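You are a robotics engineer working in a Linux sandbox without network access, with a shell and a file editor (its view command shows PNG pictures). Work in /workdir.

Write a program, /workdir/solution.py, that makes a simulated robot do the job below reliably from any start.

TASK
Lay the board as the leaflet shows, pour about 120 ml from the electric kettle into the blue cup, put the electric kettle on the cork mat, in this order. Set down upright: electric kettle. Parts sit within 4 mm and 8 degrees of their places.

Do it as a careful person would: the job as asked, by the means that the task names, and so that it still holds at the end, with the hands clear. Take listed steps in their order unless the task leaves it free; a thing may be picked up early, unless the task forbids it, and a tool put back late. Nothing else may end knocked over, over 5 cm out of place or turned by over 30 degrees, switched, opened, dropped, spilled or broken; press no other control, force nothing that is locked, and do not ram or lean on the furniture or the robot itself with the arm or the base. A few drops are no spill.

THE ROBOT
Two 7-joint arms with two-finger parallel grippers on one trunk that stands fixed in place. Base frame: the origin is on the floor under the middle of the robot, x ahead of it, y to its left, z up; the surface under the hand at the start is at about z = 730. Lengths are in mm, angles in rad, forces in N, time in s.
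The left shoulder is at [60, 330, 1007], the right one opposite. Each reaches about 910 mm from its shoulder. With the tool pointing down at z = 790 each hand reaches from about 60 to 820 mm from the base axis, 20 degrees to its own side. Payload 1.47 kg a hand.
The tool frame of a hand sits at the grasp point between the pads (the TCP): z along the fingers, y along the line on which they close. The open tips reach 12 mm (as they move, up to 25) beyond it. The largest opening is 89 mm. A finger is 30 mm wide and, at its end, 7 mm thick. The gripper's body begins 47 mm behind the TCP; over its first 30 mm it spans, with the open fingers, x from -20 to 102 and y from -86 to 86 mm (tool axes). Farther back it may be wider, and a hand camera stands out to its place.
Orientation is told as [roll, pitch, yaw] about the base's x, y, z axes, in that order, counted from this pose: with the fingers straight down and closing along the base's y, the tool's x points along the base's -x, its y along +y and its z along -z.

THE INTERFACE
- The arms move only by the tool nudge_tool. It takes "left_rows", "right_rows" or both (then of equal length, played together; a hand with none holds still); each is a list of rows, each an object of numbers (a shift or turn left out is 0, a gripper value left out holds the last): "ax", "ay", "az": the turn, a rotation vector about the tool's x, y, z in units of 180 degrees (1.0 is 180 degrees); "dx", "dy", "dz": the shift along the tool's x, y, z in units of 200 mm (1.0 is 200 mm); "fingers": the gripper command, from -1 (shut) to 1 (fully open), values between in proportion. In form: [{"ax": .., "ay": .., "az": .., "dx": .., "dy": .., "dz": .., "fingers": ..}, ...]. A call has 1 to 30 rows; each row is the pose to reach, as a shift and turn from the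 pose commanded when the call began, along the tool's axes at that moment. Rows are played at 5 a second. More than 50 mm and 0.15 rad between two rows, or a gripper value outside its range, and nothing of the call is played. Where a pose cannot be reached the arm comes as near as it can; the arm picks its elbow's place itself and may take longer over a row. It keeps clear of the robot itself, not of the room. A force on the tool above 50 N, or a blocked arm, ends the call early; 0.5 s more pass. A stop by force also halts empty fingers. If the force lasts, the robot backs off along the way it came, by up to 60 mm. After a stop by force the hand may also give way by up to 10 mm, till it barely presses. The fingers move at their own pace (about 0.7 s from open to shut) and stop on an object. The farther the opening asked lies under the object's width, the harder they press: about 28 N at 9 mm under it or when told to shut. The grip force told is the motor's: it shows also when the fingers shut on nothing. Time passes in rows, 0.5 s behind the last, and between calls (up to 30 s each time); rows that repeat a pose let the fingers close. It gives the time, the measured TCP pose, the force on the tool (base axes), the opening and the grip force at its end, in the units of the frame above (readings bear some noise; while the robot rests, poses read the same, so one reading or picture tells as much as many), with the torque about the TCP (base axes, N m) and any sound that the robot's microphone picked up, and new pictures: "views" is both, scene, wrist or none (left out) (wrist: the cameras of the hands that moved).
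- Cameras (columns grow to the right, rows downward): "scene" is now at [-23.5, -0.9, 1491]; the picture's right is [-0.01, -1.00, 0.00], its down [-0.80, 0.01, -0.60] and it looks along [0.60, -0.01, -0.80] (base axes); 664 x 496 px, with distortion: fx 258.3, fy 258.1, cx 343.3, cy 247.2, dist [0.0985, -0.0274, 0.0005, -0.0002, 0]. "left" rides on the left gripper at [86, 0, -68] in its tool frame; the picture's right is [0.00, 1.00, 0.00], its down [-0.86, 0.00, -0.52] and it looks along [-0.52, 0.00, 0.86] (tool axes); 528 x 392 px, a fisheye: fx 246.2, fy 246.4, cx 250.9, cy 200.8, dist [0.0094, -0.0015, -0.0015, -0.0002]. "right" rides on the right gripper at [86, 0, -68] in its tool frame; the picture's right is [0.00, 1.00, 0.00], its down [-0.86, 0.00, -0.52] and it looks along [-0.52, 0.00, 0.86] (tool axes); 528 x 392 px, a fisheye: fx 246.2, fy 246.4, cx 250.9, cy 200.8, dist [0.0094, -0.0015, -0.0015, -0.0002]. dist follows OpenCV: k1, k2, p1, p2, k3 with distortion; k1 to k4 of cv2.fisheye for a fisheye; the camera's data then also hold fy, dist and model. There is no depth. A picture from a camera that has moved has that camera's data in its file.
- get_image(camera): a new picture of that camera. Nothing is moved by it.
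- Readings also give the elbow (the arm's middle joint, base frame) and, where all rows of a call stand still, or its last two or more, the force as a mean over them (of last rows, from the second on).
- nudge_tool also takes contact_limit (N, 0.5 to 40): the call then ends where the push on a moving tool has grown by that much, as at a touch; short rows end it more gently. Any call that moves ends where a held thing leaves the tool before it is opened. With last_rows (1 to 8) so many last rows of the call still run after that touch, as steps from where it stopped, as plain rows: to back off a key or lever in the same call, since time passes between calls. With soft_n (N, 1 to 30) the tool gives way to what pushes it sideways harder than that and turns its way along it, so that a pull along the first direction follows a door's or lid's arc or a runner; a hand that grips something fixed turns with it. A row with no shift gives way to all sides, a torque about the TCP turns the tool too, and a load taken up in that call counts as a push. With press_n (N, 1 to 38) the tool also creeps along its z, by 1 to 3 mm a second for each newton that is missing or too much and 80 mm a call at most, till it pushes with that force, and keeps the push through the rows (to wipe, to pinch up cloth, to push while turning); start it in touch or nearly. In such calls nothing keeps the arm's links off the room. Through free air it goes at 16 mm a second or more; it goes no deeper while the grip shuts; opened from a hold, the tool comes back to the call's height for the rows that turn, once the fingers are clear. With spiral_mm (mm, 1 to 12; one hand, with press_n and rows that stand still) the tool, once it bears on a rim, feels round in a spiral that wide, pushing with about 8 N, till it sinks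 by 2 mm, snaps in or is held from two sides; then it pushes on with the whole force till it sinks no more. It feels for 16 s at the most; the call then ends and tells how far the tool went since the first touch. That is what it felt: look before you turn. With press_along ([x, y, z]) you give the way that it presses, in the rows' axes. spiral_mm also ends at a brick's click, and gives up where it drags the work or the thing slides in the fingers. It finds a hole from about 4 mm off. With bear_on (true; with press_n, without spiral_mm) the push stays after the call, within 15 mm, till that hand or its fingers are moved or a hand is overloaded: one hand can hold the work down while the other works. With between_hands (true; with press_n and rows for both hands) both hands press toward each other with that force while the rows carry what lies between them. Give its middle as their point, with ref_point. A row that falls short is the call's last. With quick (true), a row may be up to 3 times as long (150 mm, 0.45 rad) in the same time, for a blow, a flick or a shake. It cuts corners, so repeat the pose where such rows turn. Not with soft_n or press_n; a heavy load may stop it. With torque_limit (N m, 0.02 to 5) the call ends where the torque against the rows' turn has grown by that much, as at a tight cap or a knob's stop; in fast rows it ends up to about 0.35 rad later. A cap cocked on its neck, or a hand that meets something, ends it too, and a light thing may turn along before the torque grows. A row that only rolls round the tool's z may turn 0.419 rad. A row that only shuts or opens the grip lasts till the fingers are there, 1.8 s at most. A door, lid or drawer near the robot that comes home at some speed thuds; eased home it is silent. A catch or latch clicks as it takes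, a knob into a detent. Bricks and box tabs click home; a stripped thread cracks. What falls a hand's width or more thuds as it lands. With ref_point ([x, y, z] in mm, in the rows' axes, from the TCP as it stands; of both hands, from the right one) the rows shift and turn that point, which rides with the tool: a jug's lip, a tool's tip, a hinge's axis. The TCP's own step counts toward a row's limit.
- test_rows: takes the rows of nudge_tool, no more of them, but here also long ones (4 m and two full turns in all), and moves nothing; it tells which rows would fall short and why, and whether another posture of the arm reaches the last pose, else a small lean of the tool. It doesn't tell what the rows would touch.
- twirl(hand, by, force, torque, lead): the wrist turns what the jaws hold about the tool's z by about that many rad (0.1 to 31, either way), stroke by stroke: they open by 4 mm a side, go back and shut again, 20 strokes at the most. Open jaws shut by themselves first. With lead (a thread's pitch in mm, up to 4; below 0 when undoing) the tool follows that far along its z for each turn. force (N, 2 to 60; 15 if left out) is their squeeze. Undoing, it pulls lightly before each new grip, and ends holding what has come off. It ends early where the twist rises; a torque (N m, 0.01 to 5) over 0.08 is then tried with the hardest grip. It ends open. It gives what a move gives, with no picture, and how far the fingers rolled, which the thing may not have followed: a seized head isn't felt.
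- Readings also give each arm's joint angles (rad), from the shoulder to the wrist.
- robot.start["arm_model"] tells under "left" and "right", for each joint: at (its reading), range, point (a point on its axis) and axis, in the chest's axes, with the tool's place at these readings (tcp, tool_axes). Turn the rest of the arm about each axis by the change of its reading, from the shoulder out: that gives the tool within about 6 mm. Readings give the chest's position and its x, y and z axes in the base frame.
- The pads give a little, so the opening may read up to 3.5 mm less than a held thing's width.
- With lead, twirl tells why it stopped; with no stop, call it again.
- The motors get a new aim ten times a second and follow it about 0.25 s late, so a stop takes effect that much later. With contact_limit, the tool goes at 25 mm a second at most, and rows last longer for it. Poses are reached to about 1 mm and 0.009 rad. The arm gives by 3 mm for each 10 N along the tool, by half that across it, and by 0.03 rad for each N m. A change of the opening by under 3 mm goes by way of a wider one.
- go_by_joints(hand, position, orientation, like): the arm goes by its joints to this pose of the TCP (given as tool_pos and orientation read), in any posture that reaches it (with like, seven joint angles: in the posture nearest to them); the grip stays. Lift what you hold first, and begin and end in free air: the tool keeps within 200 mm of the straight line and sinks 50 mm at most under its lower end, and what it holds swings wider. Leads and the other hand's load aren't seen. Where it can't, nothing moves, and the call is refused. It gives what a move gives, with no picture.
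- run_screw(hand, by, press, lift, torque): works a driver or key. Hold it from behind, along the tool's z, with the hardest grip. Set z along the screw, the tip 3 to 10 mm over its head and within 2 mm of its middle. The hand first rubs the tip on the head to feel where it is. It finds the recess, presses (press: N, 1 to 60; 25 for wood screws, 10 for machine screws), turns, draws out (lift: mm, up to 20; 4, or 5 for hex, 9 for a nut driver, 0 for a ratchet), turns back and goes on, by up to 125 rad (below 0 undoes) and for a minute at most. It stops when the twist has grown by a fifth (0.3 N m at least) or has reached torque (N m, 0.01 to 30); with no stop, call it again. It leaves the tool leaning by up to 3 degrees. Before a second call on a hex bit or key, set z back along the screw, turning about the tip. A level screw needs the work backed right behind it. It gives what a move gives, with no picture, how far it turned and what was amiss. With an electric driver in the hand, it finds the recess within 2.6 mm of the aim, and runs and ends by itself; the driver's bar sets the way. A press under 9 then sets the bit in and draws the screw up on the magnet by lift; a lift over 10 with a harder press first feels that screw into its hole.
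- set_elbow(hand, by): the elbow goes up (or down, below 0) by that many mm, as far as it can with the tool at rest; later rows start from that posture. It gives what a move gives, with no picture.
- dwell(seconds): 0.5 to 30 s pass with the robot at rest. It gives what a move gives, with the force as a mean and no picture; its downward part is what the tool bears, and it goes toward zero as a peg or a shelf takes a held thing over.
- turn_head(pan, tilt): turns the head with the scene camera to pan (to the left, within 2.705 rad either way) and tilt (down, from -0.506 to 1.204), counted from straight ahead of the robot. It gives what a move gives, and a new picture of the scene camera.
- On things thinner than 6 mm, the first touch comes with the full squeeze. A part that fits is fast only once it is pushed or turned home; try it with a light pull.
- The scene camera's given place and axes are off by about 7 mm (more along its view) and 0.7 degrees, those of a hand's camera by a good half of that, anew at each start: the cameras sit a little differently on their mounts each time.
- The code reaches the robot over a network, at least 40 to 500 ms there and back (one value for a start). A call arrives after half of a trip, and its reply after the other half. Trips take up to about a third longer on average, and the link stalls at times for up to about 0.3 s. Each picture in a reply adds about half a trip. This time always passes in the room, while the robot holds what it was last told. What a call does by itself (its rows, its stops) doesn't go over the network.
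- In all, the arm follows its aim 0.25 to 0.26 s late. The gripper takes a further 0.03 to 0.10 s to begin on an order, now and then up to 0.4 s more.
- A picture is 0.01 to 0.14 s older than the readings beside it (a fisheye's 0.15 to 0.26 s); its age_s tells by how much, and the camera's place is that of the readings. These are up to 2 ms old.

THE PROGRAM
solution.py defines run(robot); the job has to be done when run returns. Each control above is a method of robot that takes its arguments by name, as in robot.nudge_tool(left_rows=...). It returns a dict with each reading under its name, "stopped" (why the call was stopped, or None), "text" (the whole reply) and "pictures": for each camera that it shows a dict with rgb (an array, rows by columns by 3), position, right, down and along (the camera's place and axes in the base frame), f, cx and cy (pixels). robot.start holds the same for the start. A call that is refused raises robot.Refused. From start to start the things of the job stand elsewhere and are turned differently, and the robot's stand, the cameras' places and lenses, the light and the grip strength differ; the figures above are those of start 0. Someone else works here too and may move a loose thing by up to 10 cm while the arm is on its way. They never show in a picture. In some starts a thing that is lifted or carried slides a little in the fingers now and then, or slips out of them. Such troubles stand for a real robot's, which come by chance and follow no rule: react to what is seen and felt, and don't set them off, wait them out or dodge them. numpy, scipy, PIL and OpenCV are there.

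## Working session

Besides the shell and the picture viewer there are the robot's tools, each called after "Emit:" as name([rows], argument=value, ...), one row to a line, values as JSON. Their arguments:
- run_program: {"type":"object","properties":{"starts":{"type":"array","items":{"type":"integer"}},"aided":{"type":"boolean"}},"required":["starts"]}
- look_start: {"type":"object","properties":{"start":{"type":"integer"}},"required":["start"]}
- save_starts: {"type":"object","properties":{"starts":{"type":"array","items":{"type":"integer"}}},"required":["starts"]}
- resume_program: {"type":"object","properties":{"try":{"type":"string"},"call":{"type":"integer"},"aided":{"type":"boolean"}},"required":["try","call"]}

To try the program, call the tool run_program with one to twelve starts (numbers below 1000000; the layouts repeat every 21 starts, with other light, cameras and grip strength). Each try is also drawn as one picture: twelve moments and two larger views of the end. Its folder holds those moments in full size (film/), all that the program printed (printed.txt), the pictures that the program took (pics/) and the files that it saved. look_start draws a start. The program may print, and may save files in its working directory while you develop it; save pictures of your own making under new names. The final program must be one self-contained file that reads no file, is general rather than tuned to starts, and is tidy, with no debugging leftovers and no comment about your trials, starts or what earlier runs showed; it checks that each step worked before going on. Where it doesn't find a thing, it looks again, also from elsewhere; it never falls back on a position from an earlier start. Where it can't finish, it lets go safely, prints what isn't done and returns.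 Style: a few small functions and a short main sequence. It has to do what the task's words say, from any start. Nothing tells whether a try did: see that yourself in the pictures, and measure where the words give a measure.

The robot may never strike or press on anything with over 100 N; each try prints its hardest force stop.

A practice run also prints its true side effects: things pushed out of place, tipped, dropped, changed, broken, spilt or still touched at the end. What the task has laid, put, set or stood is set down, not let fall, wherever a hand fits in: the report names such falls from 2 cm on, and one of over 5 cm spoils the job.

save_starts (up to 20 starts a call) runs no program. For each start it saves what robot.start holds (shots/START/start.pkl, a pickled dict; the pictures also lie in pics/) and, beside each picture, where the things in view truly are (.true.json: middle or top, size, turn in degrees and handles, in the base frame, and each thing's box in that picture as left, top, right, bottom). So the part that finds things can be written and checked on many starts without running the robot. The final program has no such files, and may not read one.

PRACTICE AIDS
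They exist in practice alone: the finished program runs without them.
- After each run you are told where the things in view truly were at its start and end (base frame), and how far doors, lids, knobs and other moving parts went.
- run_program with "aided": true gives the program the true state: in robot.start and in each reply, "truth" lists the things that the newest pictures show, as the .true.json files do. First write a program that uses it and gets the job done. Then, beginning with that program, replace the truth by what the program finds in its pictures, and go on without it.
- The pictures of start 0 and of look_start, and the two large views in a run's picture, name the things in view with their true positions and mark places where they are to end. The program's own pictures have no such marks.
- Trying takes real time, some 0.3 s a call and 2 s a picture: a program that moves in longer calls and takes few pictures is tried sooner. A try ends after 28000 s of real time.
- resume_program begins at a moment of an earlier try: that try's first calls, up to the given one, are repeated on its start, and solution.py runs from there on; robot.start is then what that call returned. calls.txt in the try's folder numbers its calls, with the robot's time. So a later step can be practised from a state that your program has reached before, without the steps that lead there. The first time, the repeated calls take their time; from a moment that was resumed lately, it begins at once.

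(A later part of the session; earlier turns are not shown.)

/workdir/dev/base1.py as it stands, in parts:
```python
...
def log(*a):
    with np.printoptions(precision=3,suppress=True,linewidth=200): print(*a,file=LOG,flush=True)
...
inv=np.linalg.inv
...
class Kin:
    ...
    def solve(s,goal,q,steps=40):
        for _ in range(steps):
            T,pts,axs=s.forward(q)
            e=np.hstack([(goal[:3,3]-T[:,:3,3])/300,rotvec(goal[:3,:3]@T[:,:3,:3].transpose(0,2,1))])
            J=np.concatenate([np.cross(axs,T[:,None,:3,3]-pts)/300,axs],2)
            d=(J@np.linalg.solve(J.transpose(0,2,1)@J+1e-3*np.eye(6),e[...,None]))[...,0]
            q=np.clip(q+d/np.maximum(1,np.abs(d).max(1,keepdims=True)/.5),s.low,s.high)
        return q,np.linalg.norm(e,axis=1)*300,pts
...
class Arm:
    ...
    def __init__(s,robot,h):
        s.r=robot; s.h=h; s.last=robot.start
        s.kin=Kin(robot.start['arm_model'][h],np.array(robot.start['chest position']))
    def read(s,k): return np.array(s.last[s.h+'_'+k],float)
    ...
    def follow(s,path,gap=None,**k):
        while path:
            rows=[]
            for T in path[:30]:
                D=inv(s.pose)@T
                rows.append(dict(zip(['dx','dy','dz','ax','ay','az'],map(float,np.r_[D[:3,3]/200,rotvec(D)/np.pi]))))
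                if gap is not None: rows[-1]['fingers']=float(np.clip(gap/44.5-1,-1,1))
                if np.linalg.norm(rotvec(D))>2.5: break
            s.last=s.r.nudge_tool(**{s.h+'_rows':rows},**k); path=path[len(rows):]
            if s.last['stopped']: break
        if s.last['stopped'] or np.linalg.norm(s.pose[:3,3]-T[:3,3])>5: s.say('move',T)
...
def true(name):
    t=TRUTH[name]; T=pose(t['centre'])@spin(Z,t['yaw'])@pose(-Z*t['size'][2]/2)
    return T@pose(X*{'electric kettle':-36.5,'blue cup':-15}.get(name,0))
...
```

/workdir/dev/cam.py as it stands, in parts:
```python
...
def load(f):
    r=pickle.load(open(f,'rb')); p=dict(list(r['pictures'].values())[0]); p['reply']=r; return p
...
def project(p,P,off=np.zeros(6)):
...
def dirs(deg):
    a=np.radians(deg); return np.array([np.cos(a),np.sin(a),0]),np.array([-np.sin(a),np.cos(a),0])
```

View /workdir/pics/a.png

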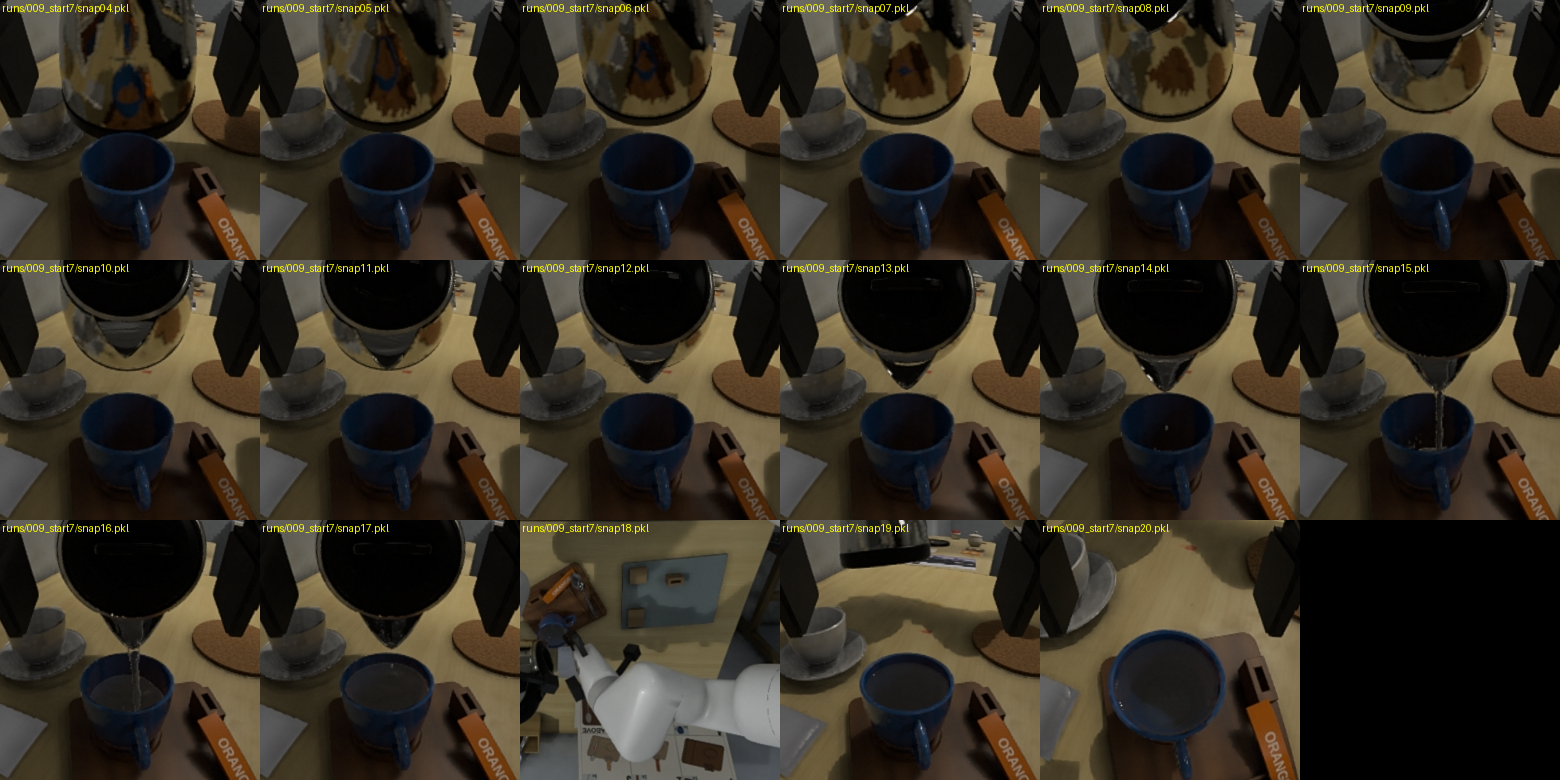

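```bash
cd /workdir
cat > /tmp/col.py <<'E'
import sys,json; sys.path.insert(0,'dev')
from cam import *
np.set_printoptions(precision=2,suppress=True,linewidth=200)
S={};raw=[]
rng=np.random.default_rng(0)
for s in range(40):
    st=pickle.load(open(f'shots/{s}/start.pkl','rb')); th={}
    for c in ['scene','left','right']:
        for t in json.load(open(f'shots/{s}/pics/000_{c}.true.json'))['things']: th[t['name']]=t
    for c,p in st['pictures'].items():
        im=np.log(cv2.GaussianBlur(p['rgb'].astype(np.float32),(0,0),.7)+4); F=np.dstack([im[...,0]-im[...,1],im[...,1]-im[...,2],im[...,1]])
        def smp(P):
            u=np.round(project(p,P)).astype(int); k=(u[:,0]>=0)&(u[:,0]<F.shape[1])&(u[:,1]>=0)&(u[:,1]<(235 if c!='scene' else 400)); return F[u[k,1],u[k,0]]
        t=smp(rng.uniform([250,-600,730],[750,400,730],(1500,3))); t=t[(t[:,1]>.15)&(t[:,0]<t[:,1])]; t=t[t[:,2]>np.median(t[:,2])-.1]; t0=np.median(t,0); raw.append(t0)
        S.setdefault('table',[]).append(smp(rng.uniform([300,-620,730],[500,-520,730],(200,3)))-t0)
        for n,nm,lo,hi in [('serving board','board',[-85,-70,-8],[85,70,-8]),('cork mat','mat',[-55,-55,4],[55,55,4]),('blue cup','cup',[-33,-18,-15],[3,18,25]),('drink stick','stick',[-2,0,-10],[2,0,35]),('crockery board','crock',[-40,0,-10],[50,40,-10]),('electric kettle','lid',[-60,-25,95],[-10,25,95])]:
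            if n in th:
                ex,ey=dirs(th[n]['yaw']); P=rng.uniform(lo,hi,(200,3))@np.array([ex,ey,[0,0,1]])+th[n]['centre']
                if nm!='stick' or c=='left': S.setdefault(nm,[]).append(smp(P)-t0)
print('raw table',np.percentile(raw,[0,10,50,90,100],axis=0).T)
for n,v in S.items(): print(n,*np.percentile(np.vstack(v),[2,10,50,90,98],axis=0).T)
print([ (round(pickle.load(open(f'shots/{s}/start.pkl','rb'))['pictures']['left']['f']),round(pickle.load(open(f'shots/{s}/start.pkl','rb'))['pictures']['scene']['f'])) for s in range(20)])
E
python3 /tmp/col.py
```

```text
raw table [[-0.02  0.04  0.08  0.12  0.22]
 [ 0.22  0.28  0.33  0.38  0.4 ]
 [ 4.62  4.72  4.84  4.96  5.06]]
table [-0.02 -0.01 -0.    0.    0.01] [-0.04 -0.03 -0.01  0.02  0.03] [0.02 0.1  0.21 0.29 0.35]
board [0.11 0.16 0.23 0.28 0.32] [-0.15 -0.08  0.05  0.14  0.23] [-1.51 -1.17 -0.95 -0.77 -0.63]
mat [0.17 0.17 0.18 0.2  0.2 ] [0.05 0.06 0.08 0.1  0.11] [-0.59 -0.53 -0.42 -0.3  -0.23]
cup [-1.13 -1.04 -0.74 -0.41 -0.25] [-1.21 -1.1  -0.87 -0.68 -0.57] [-2.76 -2.3  -1.39 -0.89 -0.69]
crock [-0.22 -0.21 -0.2  -0.18  0.01] [-0.37 -0.36 -0.34 -0.33 -0.19] [-1.1  -0.96 -0.74 -0.46 -0.38]
lid [-0.22 -0.17 -0.11 -0.07 -0.01] [-0.43 -0.39 -0.33 -0.28 -0.2 ] [-3.13 -2.85 -2.11 -0.2  -0.  ]
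stick [0.13 0.18 0.35 0.46 0.5 ] [-0.09 -0.04  0.25  0.73  0.99] [-1.42 -1.12 -0.74 -0.37 -0.22]
[(246, 258), (246, 262), (246, 313), (246, 265), (246, 300), (246, 287), (246, 263), (246, 328), (246, 298), (246, 286), (246, 283), (246, 335), (246, 321), (246, 309), (246, 290), (246, 303), (246, 244), (246, 285), (246, 322), (246, 271)]
```

```bash
mkdir -p /workdir/src; cd /workdir; cat > src/10_geometry.py <<'E'
"""Lay the serving board, pour 120 ml into the blue cup, stand the kettle on the cork mat.

Things are found by fitting their shapes to edges in the pictures. The left hand lays the
board and then watches while the right hand pours. Lengths are in mm, poses are 4 x 4 matrices.
"""
from dataclasses import dataclass
from itertools import product

import cv2
import numpy as np
from numpy.linalg import inv, norm
from scipy.spatial.transform import Rotation

X, Y, Z = np.eye(3)
TABLE = 730.0
RANDOM = np.random.default_rng(0)


class Trouble(Exception):
    """A step could not be done."""


# ---------------------------------------------------------------- geometry

def pose(at=(0, 0, 0), turn=(0, 0, 0)):
    """A pose, or a stack of poses, from a position and a rotation vector."""
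    at, turn = np.broadcast_arrays(np.asarray(at, float), np.asarray(turn, float))
    result = np.zeros(at.shape[:-1] + (4, 4))
    result[..., :3, :3] = Rotation.from_rotvec(turn.copy()).as_matrix()
    result[..., :3, 3], result[..., 3, 3] = at, 1
    return result


def spin(axis, degrees):
    return pose(turn=np.multiply.outer(np.radians(degrees), axis))


def lifted(frame, height):
    return pose(Z * height) @ frame


def place(frame):
    return frame[..., :3, 3]


def turn_of(frame):
    return Rotation.from_matrix(frame[..., :3, :3]).as_rotvec()


def apply(frame, points):
    points = np.asarray(points, float)
    shift = place(frame) if points.ndim == 1 else place(frame)[..., None, :]
    return points @ frame[..., :3, :3].swapaxes(-1, -2) + shift


def unit(vector):
    return vector / np.maximum(norm(vector, axis=-1, keepdims=True), 1e-9)


def bearing(vector):
    return np.degrees(np.arctan2(vector[1], vector[0]))


def wrapped(degrees, middle=0):
    return (degrees - middle + 180) % 360 + middle - 180


def apart(a, b):
    """How far two poses differ, in mm and in degrees."""
    return norm(place(a) - place(b)), np.degrees(norm(turn_of(inv(a) @ b)))


def near(a, b, mm, degrees):
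    return bool(np.all(np.less(apart(a, b), (mm, degrees))))


def between(start, end, step=40, turn=0.12):
    """Evenly spaced poses that lead from start to end."""
    shift, twist = place(inv(start) @ end), turn_of(inv(start) @ end)
    count = int(max(norm(shift) / step, norm(twist) / turn)) + 1
    return [start @ pose(shift * i / count, twist * i / count) for i in range(1, count + 1)]


def ramp(value, zero, one):
    return np.clip((value - zero) / (one - zero), 0, 1)


DOWN = spin(Y, 180)
HAND_CAMERA = pose([86, 0, -68]) @ spin(Y, -31.2)


E
cat > src/20_shapes.py <<'E'
# ---------------------------------------------------------------- the things and their shapes

def ring(radius, z, count=40):
    return apply(spin(Z, np.arange(count) * 360 / count), [radius, 0, z])


def lathe(*profile):
    return np.vstack([ring(radius, z) for radius, z in profile])


def box(xs, ys, zs):
    return np.array(list(product(xs, ys, zs)), float)


def slab(half_x, half_y, corner, heights):
    points = apply(spin(Z, 9), np.vstack([ring(corner, z, 20) for z in heights]))
    return points + np.sign(points) * [half_x - corner, half_y - corner, 0]


def tube(*nodes):
    """Convex pieces of a bar in the x-z plane; a node is x, z, half thickness, half width."""
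    ball = np.vstack([ring(np.cos(a), np.sin(a), 12) for a in np.radians([-80, -40, 0, 40, 80])])
    balls = [ball[:, [0, 2, 1]] * [thick, wide, thick] + [x, 0, z] for x, z, thick, wide in nodes]
    return [np.vstack(pair) for pair in zip(balls, balls[1:])]


@dataclass(eq=False)
class Thing:
    name: str
    pieces: dict                        # colour -> convex point sets, the main piece first
    freedom: tuple = (1, 1, 0, 0, 0, 1)  # how freely it shifts along and turns about its axes
    foot: tuple = (0, 0)                # how far above the table its lowest point may be
    tilts: tuple = (0,)                 # how it may lean, in degrees
    margin: np.ndarray = None           # points just outside it that have another colour
    enough: float = 0.6                 # the share of its outline that must be seen


BOARD = Thing("serving board", {
    "brown": [slab(100, 85, 14, (1, 11)), box((-57, -13), (51, 73), (12, 40))],
    "hole": [box((-47, -23), (58, 66), (40,))]}, margin=slab(112, 97, 70, (0,)))
TRAY = Thing("crockery board", {"grey": [slab(120, 95, 2, (0, 8))]}, enough=0.4)
MAT = Thing("cork mat", {"cork": [lathe((90, 1), (90, 7))]}, margin=ring(102, 0))
STICK = Thing("drink stick", {"orange": [np.vstack([
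    box((-11, 11), (-3.5, 3.5), (28, 76)), box((-11, 11), (-0.6, 0.6), (0, 105))])]},
    freedom=(1, 1, 1, 1, 1, 1), foot=(0, 13), tilts=(0, 0, 75, 90))
SPOON = Thing("teaspoon", {"steel": [
    lathe((1, 12.5), (0.7, 4), (0.25, 0.5)) * [24, 14.3, 1] + [50.5, 0, 0],
    *tube((-73, 1.5, 1.2, 4.8), (-50, 1.5, 1.2, 4.8), (-10, 9, 1.2, 3), (27, 13, 1.2, 2.5))]},
    freedom=(1, 1, 1, 0.1, 0.2, 1), foot=(0, 21), enough=0.5, margin=np.vstack([
        box(range(-70, 20, 10), (-11, 11), (5,)), box((40, 50, 60), (-20, 20), (10,)),
        box((-82, 82), (-3, 3), (5,))]))
CUP = Thing("blue cup", {"blue": [
    lathe((25, 8), (32, 19), (36, 35), (38.5, 56), (39.8, 71.5)), lathe((25, 0.5), (25, 9)),
    *tube(*[(x, z, 3.6, 4.3) for x, z in
            [(38, 60), (52, 60), (62, 54), (66, 43), (62, 31), (50, 25), (33, 24)]])]},
    freedom=(1, 1, 1, 1, 1, 1), foot=(0, 13), tilts=(0, 0, 15, 40, 85))
KETTLE = Thing("kettle", {"black": [
    lathe((48, 193), (30, 199)),
    *tube((56, 187, 13, 21), (100, 187, 12, 19), (128, 177, 11, 18), (142, 156, 12, 17),
          (143, 100, 12, 16), (134, 63, 13, 15), (110, 39, 14, 15), (90, 36, 14, 15))]},
    enough=0.5)

# What the leaflet shows, in its order: each part's place in the frame of the serving board.
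LEAFLET = {STICK: pose([-35, 62, 12]),
           SPOON: pose([70, 0, 12]) @ spin(Z, 90),
           CUP: pose([-35, -25, 12])}

# How much a pixel looks like a colour, from its redness, yellowness and lightness
# (logarithms, counted from those of the table).
COLOURS = {
    "brown": lambda red, yellow, light: ramp(red, 0.02, 0.16) * ramp(light, -0.35, -0.7),
    "hole": lambda red, yellow, light: ramp(light - surroundings(light, 31), -0.1, -0.7),
    "grey": lambda red, yellow, light: ramp(red, -0.1, -0.17) * ramp(red, -0.45, -0.3),
    "cork": lambda red, yellow, light: ramp(red, 0.03, 0.15) * ramp(light, -1.1, -0.6),
    "orange": lambda red, yellow, light: ramp(red, 0.1, 0.3) * ramp(red + yellow, 0.35, 0.8),
    "blue": lambda red, yellow, light: ramp(red + yellow, -0.55, -1.0),
    "black": lambda red, yellow, light: ramp(light, -1.0, -1.7),
    "steel": lambda red, yellow, light: np.maximum(
        ramp(yellow, -0.08, -0.22) * ramp(red, -0.19, -0.13) * ramp(red, 0.12, 0.02),
        ramp(abs(light - surroundings(light, 21)), 0.1, 0.4) * ramp(yellow, 0, -0.12)),
}


def surroundings(light, size):
    return cv2.medianBlur(np.uint8(ramp(light, -4, 1) * 255), size) / np.float32(51) - 4


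E
cat > src/30_vision.py <<'E'
# ---------------------------------------------------------------- seeing

class Picture:
    """A picture with its lens. mount is the correction shared by all pictures of its camera."""

    def __init__(self, data, mount, tool=None, gap=0):
        self.lens, self.mount, self.maps = data, mount, {}
        self.stated = pose(data["position"])
        self.stated[:3, :3] = np.transpose([data["right"], data["down"], data["along"]])
        self.rgb = cv2.GaussianBlur(np.float32(data["rgb"]), (0, 0), 0.7)
        self.clear = self.unhidden(tool, gap)
        red, green, blue = np.log(self.rgb + 4).transpose(2, 0, 1)
        self.tones = np.dstack([red - green, green - blue, green])
        self.tones -= self.table_tone()

    @property
    def camera(self):
        return self.stated @ self.mount

    def unhidden(self, tool, gap):
        """1 where the picture shows the room, 0 on the hand itself and outside the lens."""
        clear = np.ones(self.rgb.shape[:2], np.float32)
        if tool is not None:
            rows, columns = np.indices(clear.shape)
            clear[np.hypot(columns - self.lens["cx"], rows - self.lens["cy"]) > 255] = 0
            clear[rows > self.lens["cy"] + 150] = 0
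            finger = np.vstack([box((-16, 16), (gap / 2 - 1, gap / 2 + 10), (26 - gap ** 2 / 700,)),
                                box((-16, 18), (gap / 2 - 1, gap / 2 + 42), (-45,))])
            for side in (1, -1):
                corners = self.pixels(apply(tool, finger * [1, side, 1]))
                cv2.fillConvexPoly(clear, cv2.convexHull(np.int32(corners)), 0)
        return clear

    def table_tone(self):
        pixels = self.pixels(box(range(240, 800, 12), range(-620, 440, 12), (TABLE,)))
        tones = sample(self.tones, pixels)[sample(self.clear, pixels) > 0.9]
        wood = tones[(tones[:, 1] > 0.15) & (tones[:, 0] < 0.7 * tones[:, 1])]
        if len(wood) < 10:
            return np.float32([0.08, 0.33, 4.85])
        return np.median(wood[wood[:, 2] > np.median(wood[:, 2]) - 0.1], axis=0)

    def pixels(self, points, camera=None):
        x, y, z = np.moveaxis(apply(inv(self.camera if camera is None else camera), points), -1, 0)
        k, reach = self.lens["dist"], np.hypot(x, y) + 1e-9
        if self.lens["model"] == "fisheye":
            angle, terms = np.arctan2(reach, z), [k[3], k[2], k[1], k[0], 1]
        else:
            angle, terms = np.minimum(reach / np.maximum(z, 1), 2), [k[4], k[1], k[0], 1]
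        scale = angle * np.polyval(terms, angle ** 2) / reach
        return np.stack([x * scale * self.lens["f"] + self.lens["cx"],
                         y * scale * self.lens["fy"] + self.lens["cy"]], axis=-1)

    def map(self, colour, blur=0):
        if (colour, blur) not in self.maps:
            self.maps[colour, blur] = (
                cv2.GaussianBlur(self.map(colour), (0, 0), blur) if blur else
                np.float32(COLOURS[colour](*self.tones.transpose(2, 0, 1))) * self.clear)
        return self.maps[colour, blur]

    def shows(self, colour, points, blur=0):
        return sample(self.map(colour, blur), self.pixels(points))


def sample(image, pixels):
    grid = np.float32(pixels).reshape(len(pixels), -1, 2)
    return cv2.remap(image, grid, None, cv2.INTER_LINEAR).reshape(pixels.shape[:-1] + image.shape[2:])


def outline(pieces, eye):
    """Points on the outline of convex pieces as seen from eye, and its direction at each."""
    ahead = unit(np.vstack(pieces).mean(axis=0) - eye)
    across = unit(np.cross(ahead, [0.6, 0.79, 0.1]))

    def flat(points):
        seen = (points - eye) @ np.transpose([across, np.cross(ahead, across), ahead])
        return np.float32(1000 * seen[:, :2] / np.maximum(seen[:, 2:], 1))

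    hulls = [piece[cv2.convexHull(flat(piece), returnPoints=False)[:, 0]] for piece in pieces]
    points, directions = [], []
    for hull in hulls:
        sides = np.roll(hull, -1, axis=0) - hull
        starts = np.r_[0, np.cumsum(norm(sides, axis=1))]
        marks = np.arange(1, starts[-1], np.clip(starts[-1] / 100, 2, 6))
        side = np.searchsorted(starts, marks) - 1
        along = unit(sides[side])
        spots = hull[side] + along * (marks - starts[side])[:, None]
        free = np.ones(len(spots), bool)
        for other in (flat(other) for other in hulls if other is not hull):
            inward = unit(np.roll(other, -1, axis=0) - other) @ [[0, 1], [-1, 0]]
            free &= ((flat(spots)[:, None] - other) * inward).sum(axis=2).min(axis=1) < 0.2
        points.append(spots[free])
        directions.append(along[free])
    return np.vstack(points), np.vstack(directions)


def edges(thing, frame, picture, span):
    """For each outline point in view: the best edge within span pixels, its normal, its weight."""
    found = []
    for colour, pieces in thing.pieces.items():
        points, along = outline(pieces, apply(inv(frame), place(picture.camera)))
        pixels = picture.pixels(apply(frame, points))
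        normals = unit(picture.pixels(apply(frame, points + along / 2)) - pixels) @ [[0, -1], [1, 0]]
        steps = np.arange(-span - 2, span + 2.01, 0.125)
        lines = pixels[:, None] + normals[:, None] * steps[:, None]
        rgb, inside = sample(picture.rgb, lines), sample(picture.map(colour), lines)
        change = ramp(inside[:, :-32] - inside[:, 32:], 0.05, 0.4)
        strength = change * norm(rgb[:, 24:-8] - rgb[:, 8:-24], axis=2)
        best = (strength * (1 - 0.3 * (steps[16:-16] / max(span, 5)) ** 2)).argmax(axis=1)
        targets = pixels + normals * steps[best + 16, None]
        weights = ramp(strength.max(axis=1), 2, 12) * (abs(steps[best + 16]) < span)
        visible = sample(picture.clear, lines).min(axis=1) > 0.9
        found.append([item[visible] for item in (points, targets, normals, weights)])
    return [np.concatenate(items) for items in zip(*found)]


def misses(frame, picture, found, camera=None):
    points, targets, normals, _ = found
    return ((picture.pixels(apply(frame, points), camera) - targets) * normals).sum(axis=1)


def agreement(thing, frame, picture):
    """The share of the thing's outline that lies on a matching edge of the picture."""
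    found = edges(thing, frame, picture, 3)
    return (found[3] * ramp(abs(misses(frame, picture, found)), 2.5, 1)).sum() / max(len(found[3]), 30)


def refine(thing, frame, pictures, spans=(8, 5, 3, 2), freedom=None, calibrate=False):
    """Fit a pose to the edges of the pictures; with calibrate, also their camera's mount."""
    loose = np.multiply(thing.freedom if freedom is None else freedom, [4, 4, 4, 0.1, 0.1, 0.1])
    loose = np.r_[loose, np.multiply([2, 2, 2, 0.005, 0.005, 0.005], calibrate)]
    ways = np.diag(loose)[loose > 0]
    for span in spans:
        found = [edges(thing, frame, picture, span) for picture in pictures]

        def errors(change):
            return np.concatenate([
                misses(frame @ pose(change[:3], change[3:6]), picture, seen,
                       picture.camera @ pose(change[6:9], change[9:]))
                for picture, seen in zip(pictures, found)])

        error, amounts = errors(np.zeros(12)), np.zeros(len(ways))
        slopes = np.transpose([(errors(way / 100) - error) * 100 for way in ways])
        for scale in np.geomspace(span, span / 4, 6):
            weights = np.concatenate([seen[3] for seen in found])
            weighted = slopes.T * weights / (1 + ((error + slopes @ amounts) / scale) ** 2)
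            amounts = -np.linalg.solve(weighted @ slopes + np.eye(len(ways)), weighted @ error)
        change = amounts @ ways
        frame = frame @ pose(change[:3], change[3:6])
        pictures[0].mount[:] = pictures[0].mount @ pose(change[6:9], change[9:])
    return frame, np.mean([agreement(thing, frame, picture) for picture in pictures])


def guesses(thing, pictures, spot, radius, count=3000):
    """Random ways for the thing to rest near spot, its main piece where its colour shows."""
    colour, pieces = next(iter(thing.pieces.items()))
    rolls = RANDOM.uniform(0, 360, 300) * (thing is CUP)
    turns = (spin(Z, RANDOM.uniform(0, 360, 300)) @ spin(X, RANDOM.choice(thing.tilts, 300))
             @ spin(Z, rolls))
    turns[:, 2, 3] = -apply(turns, np.vstack(pieces))[..., 2].min(axis=1)
    frames = np.tile(turns, (100, 1, 1))
    frames[:, :3, 3] += [spot[0], spot[1], TABLE] + RANDOM.uniform(
        [-radius, -radius, thing.foot[0]], [radius, radius, thing.foot[1]], (len(frames), 3))
    middles = apply(frames, pieces[0].mean(axis=0))
    odds = np.prod([0.01 + picture.shows(colour, middles, 3) ** 2 for picture in pictures], axis=0)
    odds = np.float64(odds) * (middles[:, 0] > 180) * (abs(middles[:, 1] + 50) < 620) + 1e-12
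    return frames[RANDOM.choice(len(frames), count, replace=False, p=odds / odds.sum())]


def search(thing, pictures, spot, radius):
    """The pose near spot that explains the pictures best, and how well it does."""
    colour, pieces = next(iter(thing.pieces.items()))
    mixes = [RANDOM.dirichlet(np.full(len(piece), 0.5 / len(piece)), 8 if i else 60)
             for i, piece in enumerate(pieces)]
    probes = np.vstack([mix @ piece for mix, piece in zip(mixes, pieces)])
    middle = pose(pieces[0].mean(axis=0))

    def cover(frames, points, blur):
        if points is None:
            return 0
        return sum(picture.shows(colour, apply(frames, points), blur).mean(axis=1) for picture in pictures)

    def score(frames, blur):
        return cover(frames, probes, blur) - 0.7 * cover(frames, thing.margin, blur)

    frames = guesses(thing, pictures, spot, radius)
    frames = frames[np.argsort(-score(frames, 3))[:40]]
    for size in np.geomspace(1, 0.1, 24):
        steps = RANDOM.normal(0, size, (480, 6)) * [8, 8, 8, 0.2, 0.2, 0.4] * thing.freedom
        steps[:40] = 0
        tried = np.tile(frames, (12, 1, 1)) @ middle @ pose(steps[:, :3], steps[:, 3:]) @ inv(middle)
        scores = score(tried, 3 if size > 0.5 else 1).reshape(12, 40)
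        frames = tried.reshape(12, 40, 4, 4)[scores.argmax(axis=0), np.arange(40)]
    distinct = []
    for frame in frames[np.argsort(-scores.max(axis=0))]:
        if not any(near(frame, other, 15, 20) for other in distinct):
            distinct.append(frame)
    frame, _ = max((refine(thing, frame, pictures) for frame in distinct[:5]), key=lambda fit: fit[1])
    turns = range(0, 360, 30) if thing in (CUP, STICK) else (0, 180)
    return max((refine(thing, frame @ spin(Z, turn), pictures) for turn in turns), key=lambda fit: fit[1])


E
cat > dev/t.py <<'E'
import glob,pickle,json,time,sys,os
for f in sorted(glob.glob('/workdir/src/*.py')): exec(compile(open(f).read(),f,'exec'))
np.set_printoptions(precision=2,suppress=True,linewidth=200)
NAMES={'serving board':BOARD,'crockery board':TRAY,'cork mat':MAT,'drink stick':STICK,'long teaspoon':SPOON,'blue cup':CUP,'electric kettle':KETTLE}
def topic(r,c=None,mount=None):
    c=c or list(r['pictures'])[0]; m=np.eye(4) if mount is None else mount
    if c=='scene': return Picture(r['pictures'][c],m)
    return Picture(r['pictures'][c],m,pose(r[c+'_tool_pos'],Rotation.from_euler('xyz',r[c+'_orientation']).as_rotvec())@DOWN,r[c+'_finger_gap'])
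def lp(f,mount=None): return topic(pickle.load(open(f,'rb')),None,mount)
def middle(th): return {KETTLE:[36.5,0,101.5],CUP:[15,0,36],STICK:[0,0,52.5],SPOON:[0,0,7.3],BOARD:[0,0,20],MAT:[0,0,4],TRAY:[0,0,18]}[th]
def err(th,T,t):
    y=wrapped(bearing(T[:3,0])-t['yaw'])
    if th in (STICK,TRAY): y=wrapped(2*y)/2
    if th is MAT: y=0
    return np.r_[apply(T,middle(th))-t['centre'],y,np.degrees(np.arccos(min(1,T[2,2])))-t['tilt']]
def draw(p,items,sc=2,crop=None,im=None):
    im=cv2.resize(np.uint8(255*(p.rgb/255)**.7) if im is None else im,None,fx=sc,fy=sc,interpolation=cv2.INTER_CUBIC)
    im[cv2.resize(p.clear,im.shape[1::-1])<.5,2]=120; allp=[]
    for th,T in items:
        for pcs in th.pieces.values():
            u=p.pixels(apply(T,outline(pcs,apply(inv(T),place(p.camera)))[0])); allp.append(u)
            for x,y in np.int32(np.round((u+.5)*sc-.5)):
                if 0<=x<im.shape[1] and 0<=y<im.shape[0]: im[y,x]=(0,255,0)
    if crop:
        u=np.vstack(allp); c=(u.min(0)+u.max(0))/2*sc; im=cv2.getRectSubPix(im,(crop,crop),(int(c[0])+.5,int(c[1])+.5))
    return im
def sheet(f,ims,cols):
    h=max(i.shape[0] for i in ims);w=max(i.shape[1] for i in ims); W=np.zeros((h*-(-len(ims)//cols),w*cols,3),np.uint8)
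    for k,i in enumerate(ims): W[k//cols*h:k//cols*h+i.shape[0],k%cols*w:k%cols*w+i.shape[1]]=i
    cv2.imwrite(f,W[...,::-1])
def gray(m): return np.uint8(np.dstack([m]*3)*255)
E
cat > /tmp/a.py <<'E'
exec(open('dev/t.py').read())
R='runs/007_start1/snap%02d.pkl'; m=np.eye(4)
tr={t['name']:t for t in pickle.load(open(R%1,'rb'))['truth']}
sc=lp(R%1); ims=[]
for n in ['serving board','crockery board','cork mat','electric kettle','blue cup']:
    t0=time.time(); T,q=search(NAMES[n],[sc],[500,-50],550); print(n,err(NAMES[n],T,tr[n]),q,time.time()-t0)
P=[lp(R%i,m) for i in range(2,6)]
T,q=search(BOARD,P[:1],[450,50],130); print(err(BOARD,T,tr['serving board']),q)
T,q=refine(BOARD,T,P,(10,6,4,3,2,2),calibrate=True); print(err(BOARD,T,tr['serving board']),q,place(m),np.degrees(turn_of(m)))
for n,ids in [('long teaspoon',(8,10)),('long teaspoon',(9,13)),('drink stick',(10,14)),('drink stick',(9,13)),('blue cup',(15,16)),('blue cup',(12,18))]:
    P=[lp(R%i,m) for i in ids]; th=NAMES[n]
    t0=time.time(); T,q=search(th,P,[420,300],220); print(n,err(th,T,tr[n]),q,time.time()-t0)
    ims+=[draw(p,[(th,T)],2,380) for p in P]
sheet('pics/a.png',ims,4)
E
python3 /tmp/a.py
```

```text
serving board [ 7.4   6.29 -1.   -0.36  0.  ] 0.9703835261774149 0.3505265712738037
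crockery board [ 6.95 11.28  0.   -0.81  0.  ] 0.9137014873223754 0.22971105575561523
cork mat [ 4.75  2.43 -1.    0.    0.  ] 0.8206479406853521 0.22478175163269043
electric kettle [ 26.85 -27.96 -21.5   -6.42   0.  ] 0.7215821812596009 0.8725650310516357
blue cup [ 57.89  42.24 -34.68  89.25  16.48] 0.9734131473244403 1.5082688331604004Traceback (most recent call last):
  File "/tmp/a.py", line 7, in <module>
    P=[lp(R%i,m) for i in range(2,6)]
       ~~^^^^^^^
  File "<string>", line 9, in lp
  File "<string>", line 8, in topic
KeyError: 'left_tool_pos'
```

View /workdir/pics/a.png

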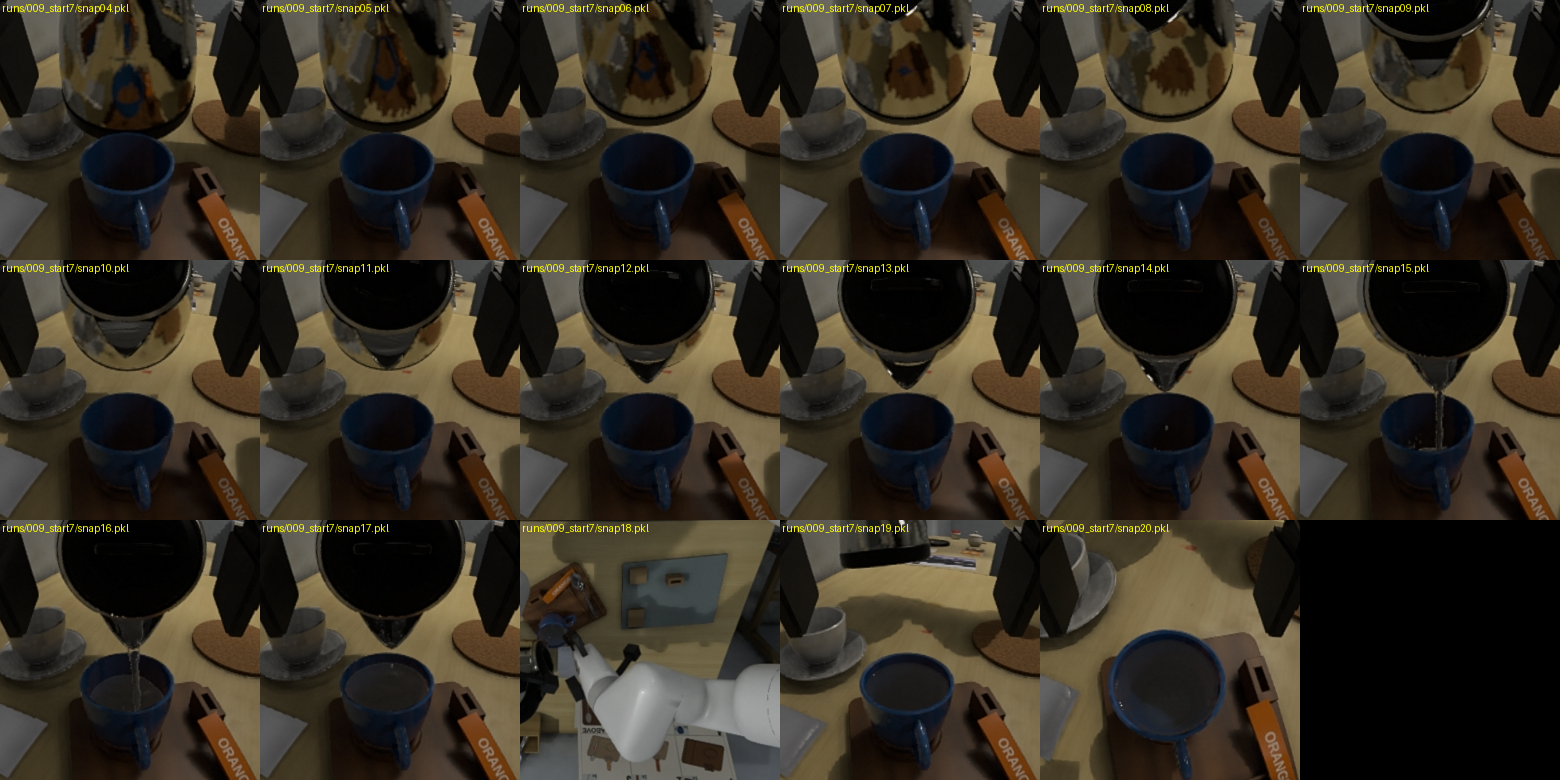

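```bash
cd /workdir; cat > dev/rep.py <<'E'
def rep(f,*pairs):
    s=open(f).read()
    for a,b in zip(pairs[::2],pairs[1::2]):
        assert s.count(a)==1,(s.count(a),a)
        s=s.replace(a,b)
    open(f,'w').write(s)
E
python3 - <<'E'
exec(open('dev/rep.py').read())
rep('src/30_vision.py',
'mount, tool=None, gap=0):','mount, gap=None):',
'self.unhidden(tool, gap)','self.unhidden(gap)',
'def unhidden(self, tool, gap)','def unhidden(self, gap)',
'        if tool is not None:\n','        if gap is not None:\n            tool = self.stated @ spin(Z, -90) @ inv(HAND_CAMERA)\n',
'''def guesses(''','''def resting(thing, frames):
    """The poses, raised or lowered to a height at which the thing can rest."""
    lowest = place(frames)[:, 2]
    if any(thing.tilts):
        lowest = apply(frames, np.vstack(thing.main)[::thing.stride])[..., 2].min(axis=1)
    frames[:, 2, 3] += np.clip(lowest - TABLE, *thing.foot) + TABLE - lowest
    return frames


def guesses('''.replace("np.vstack(thing.main)[::thing.stride]","np.vstack(thing.main[:2])"),
'''    colour, pieces = next(iter(thing.pieces.items()))
    rolls''','''    rolls''',
'''    turns[:, 2, 3] = -apply(turns, np.vstack(pieces))[..., 2].min(axis=1)
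    frames = np.tile(turns, (100, 1, 1))
    frames[:, :3, 3] += [spot[0], spot[1], TABLE] + RANDOM.uniform(
        [-radius, -radius, thing.foot[0]], [radius, radius, thing.foot[1]], (len(frames), 3))
    middles = apply(frames, pieces[0].mean(axis=0))
    odds = np.prod([0.01 + picture.shows(colour, middles, 3) ** 2 for picture in pictures], axis=0)''',
'''    frames = np.tile(resting(thing, turns), (100, 1, 1))
    frames[:, :3, 3] += [spot[0], spot[1], 0] + RANDOM.uniform(
        [-radius, -radius, 0], [radius, radius, thing.foot[1]], (len(frames), 3))
    middles = apply(frames, thing.middle)
    odds = np.prod([0.01 + picture.shows(thing.colour, middles, 3) ** 2 for picture in pictures], axis=0)''',
'''    colour, pieces = next(iter(thing.pieces.items()))
    mixes = [RANDOM.dirichlet(np.full(len(piece), 0.5 / len(piece)), 8 if i else 60)
             for i, piece in enumerate(pieces)]
    probes = np.vstack([mix @ piece for mix, piece in zip(mixes, pieces)])
    middle = pose(pieces[0].mean(axis=0))
''','''    probes = np.vstack([RANDOM.dirichlet(np.full(len(piece), 1 / len(piece)), 12 if i else 60) @ piece
                        for i, piece in enumerate(thing.main)])
    middle = pose(thing.middle)
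''',
'''        return sum(picture.shows(colour, apply(frames, points), blur).mean(axis=1) for picture in pictures)''',
'''        return sum(picture.shows(thing.colour, apply(frames, points), blur).mean(axis=1)
                   for picture in pictures)''')
rep('src/20_shapes.py','''must be seen
''','''must be seen

    def __post_init__(self):
        self.colour, self.main = next(iter(self.pieces.items()))
        self.middle = self.main[0].mean(axis=0)
''')
rep('dev/t.py',"def topic(r,c=None,mount=None):","def topic(r,c=None,mount=None,gap=89):","pose(r[c+'_tool_pos'],Rotation.from_euler('xyz',r[c+'_orientation']).as_rotvec())@DOWN,r[c+'_finger_gap'])","gap)",
"def lp(f,mount=None): return topic(pickle.load(open(f,'rb')),None,mount)","def lp(f,mount=None,gap=89): return topic(pickle.load(open(f,'rb')),None,mount,gap)")
E
python3 /tmp/a.py
```

```text
serving board [ 6.86  6.25  0.   -0.32  0.  ] 0.9730141566240742 0.3240830898284912
crockery board [ 6.97 11.44  0.   -0.83  0.  ] 0.9085149452022219 0.21405363082885742
cork mat [3.8  2.84 0.   0.   0.  ] 0.8343913803994661 0.25013089179992676
electric kettle [ 3.89 -6.22  0.5  -5.19  0.  ] 0.8535353535353531 0.8556344509124756
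blue cup [ 61.65  46.18 -39.6   96.    15.21] 0.9725137821477443 1.4275760650634766
[ 0.31 -1.95  0.   -0.42  0.  ] 0.9796779499132442
[-0.33 -0.31  0.   -0.1   0.  ] 0.9844386822908135 [ 1.09 -0.54  2.16] [-0.11  0.15 -0.23]
long teaspoon [-0.5   0.25 -0.91 -0.16  3.58] 0.768450254709557 0.9331884384155273
long teaspoon [-2.58  0.96 -5.17  0.4   2.29] 0.7252442031554522 0.8364365100860596
drink stick [-1.1   0.31  3.49 16.58  3.53] 0.7212811561177173 0.4734790325164795
drink stick [ 0.    3.52 -3.95  4.02  0.85] 0.6030003419812814 0.5975980758666992
blue cup [-0.28 12.75 45.1  21.12 67.6 ] 0.40789417258248056 2.216538190841675
blue cup [ -8.31   6.84  15.96 -46.73  21.13] 0.4004966299917826 2.536409616470337
```

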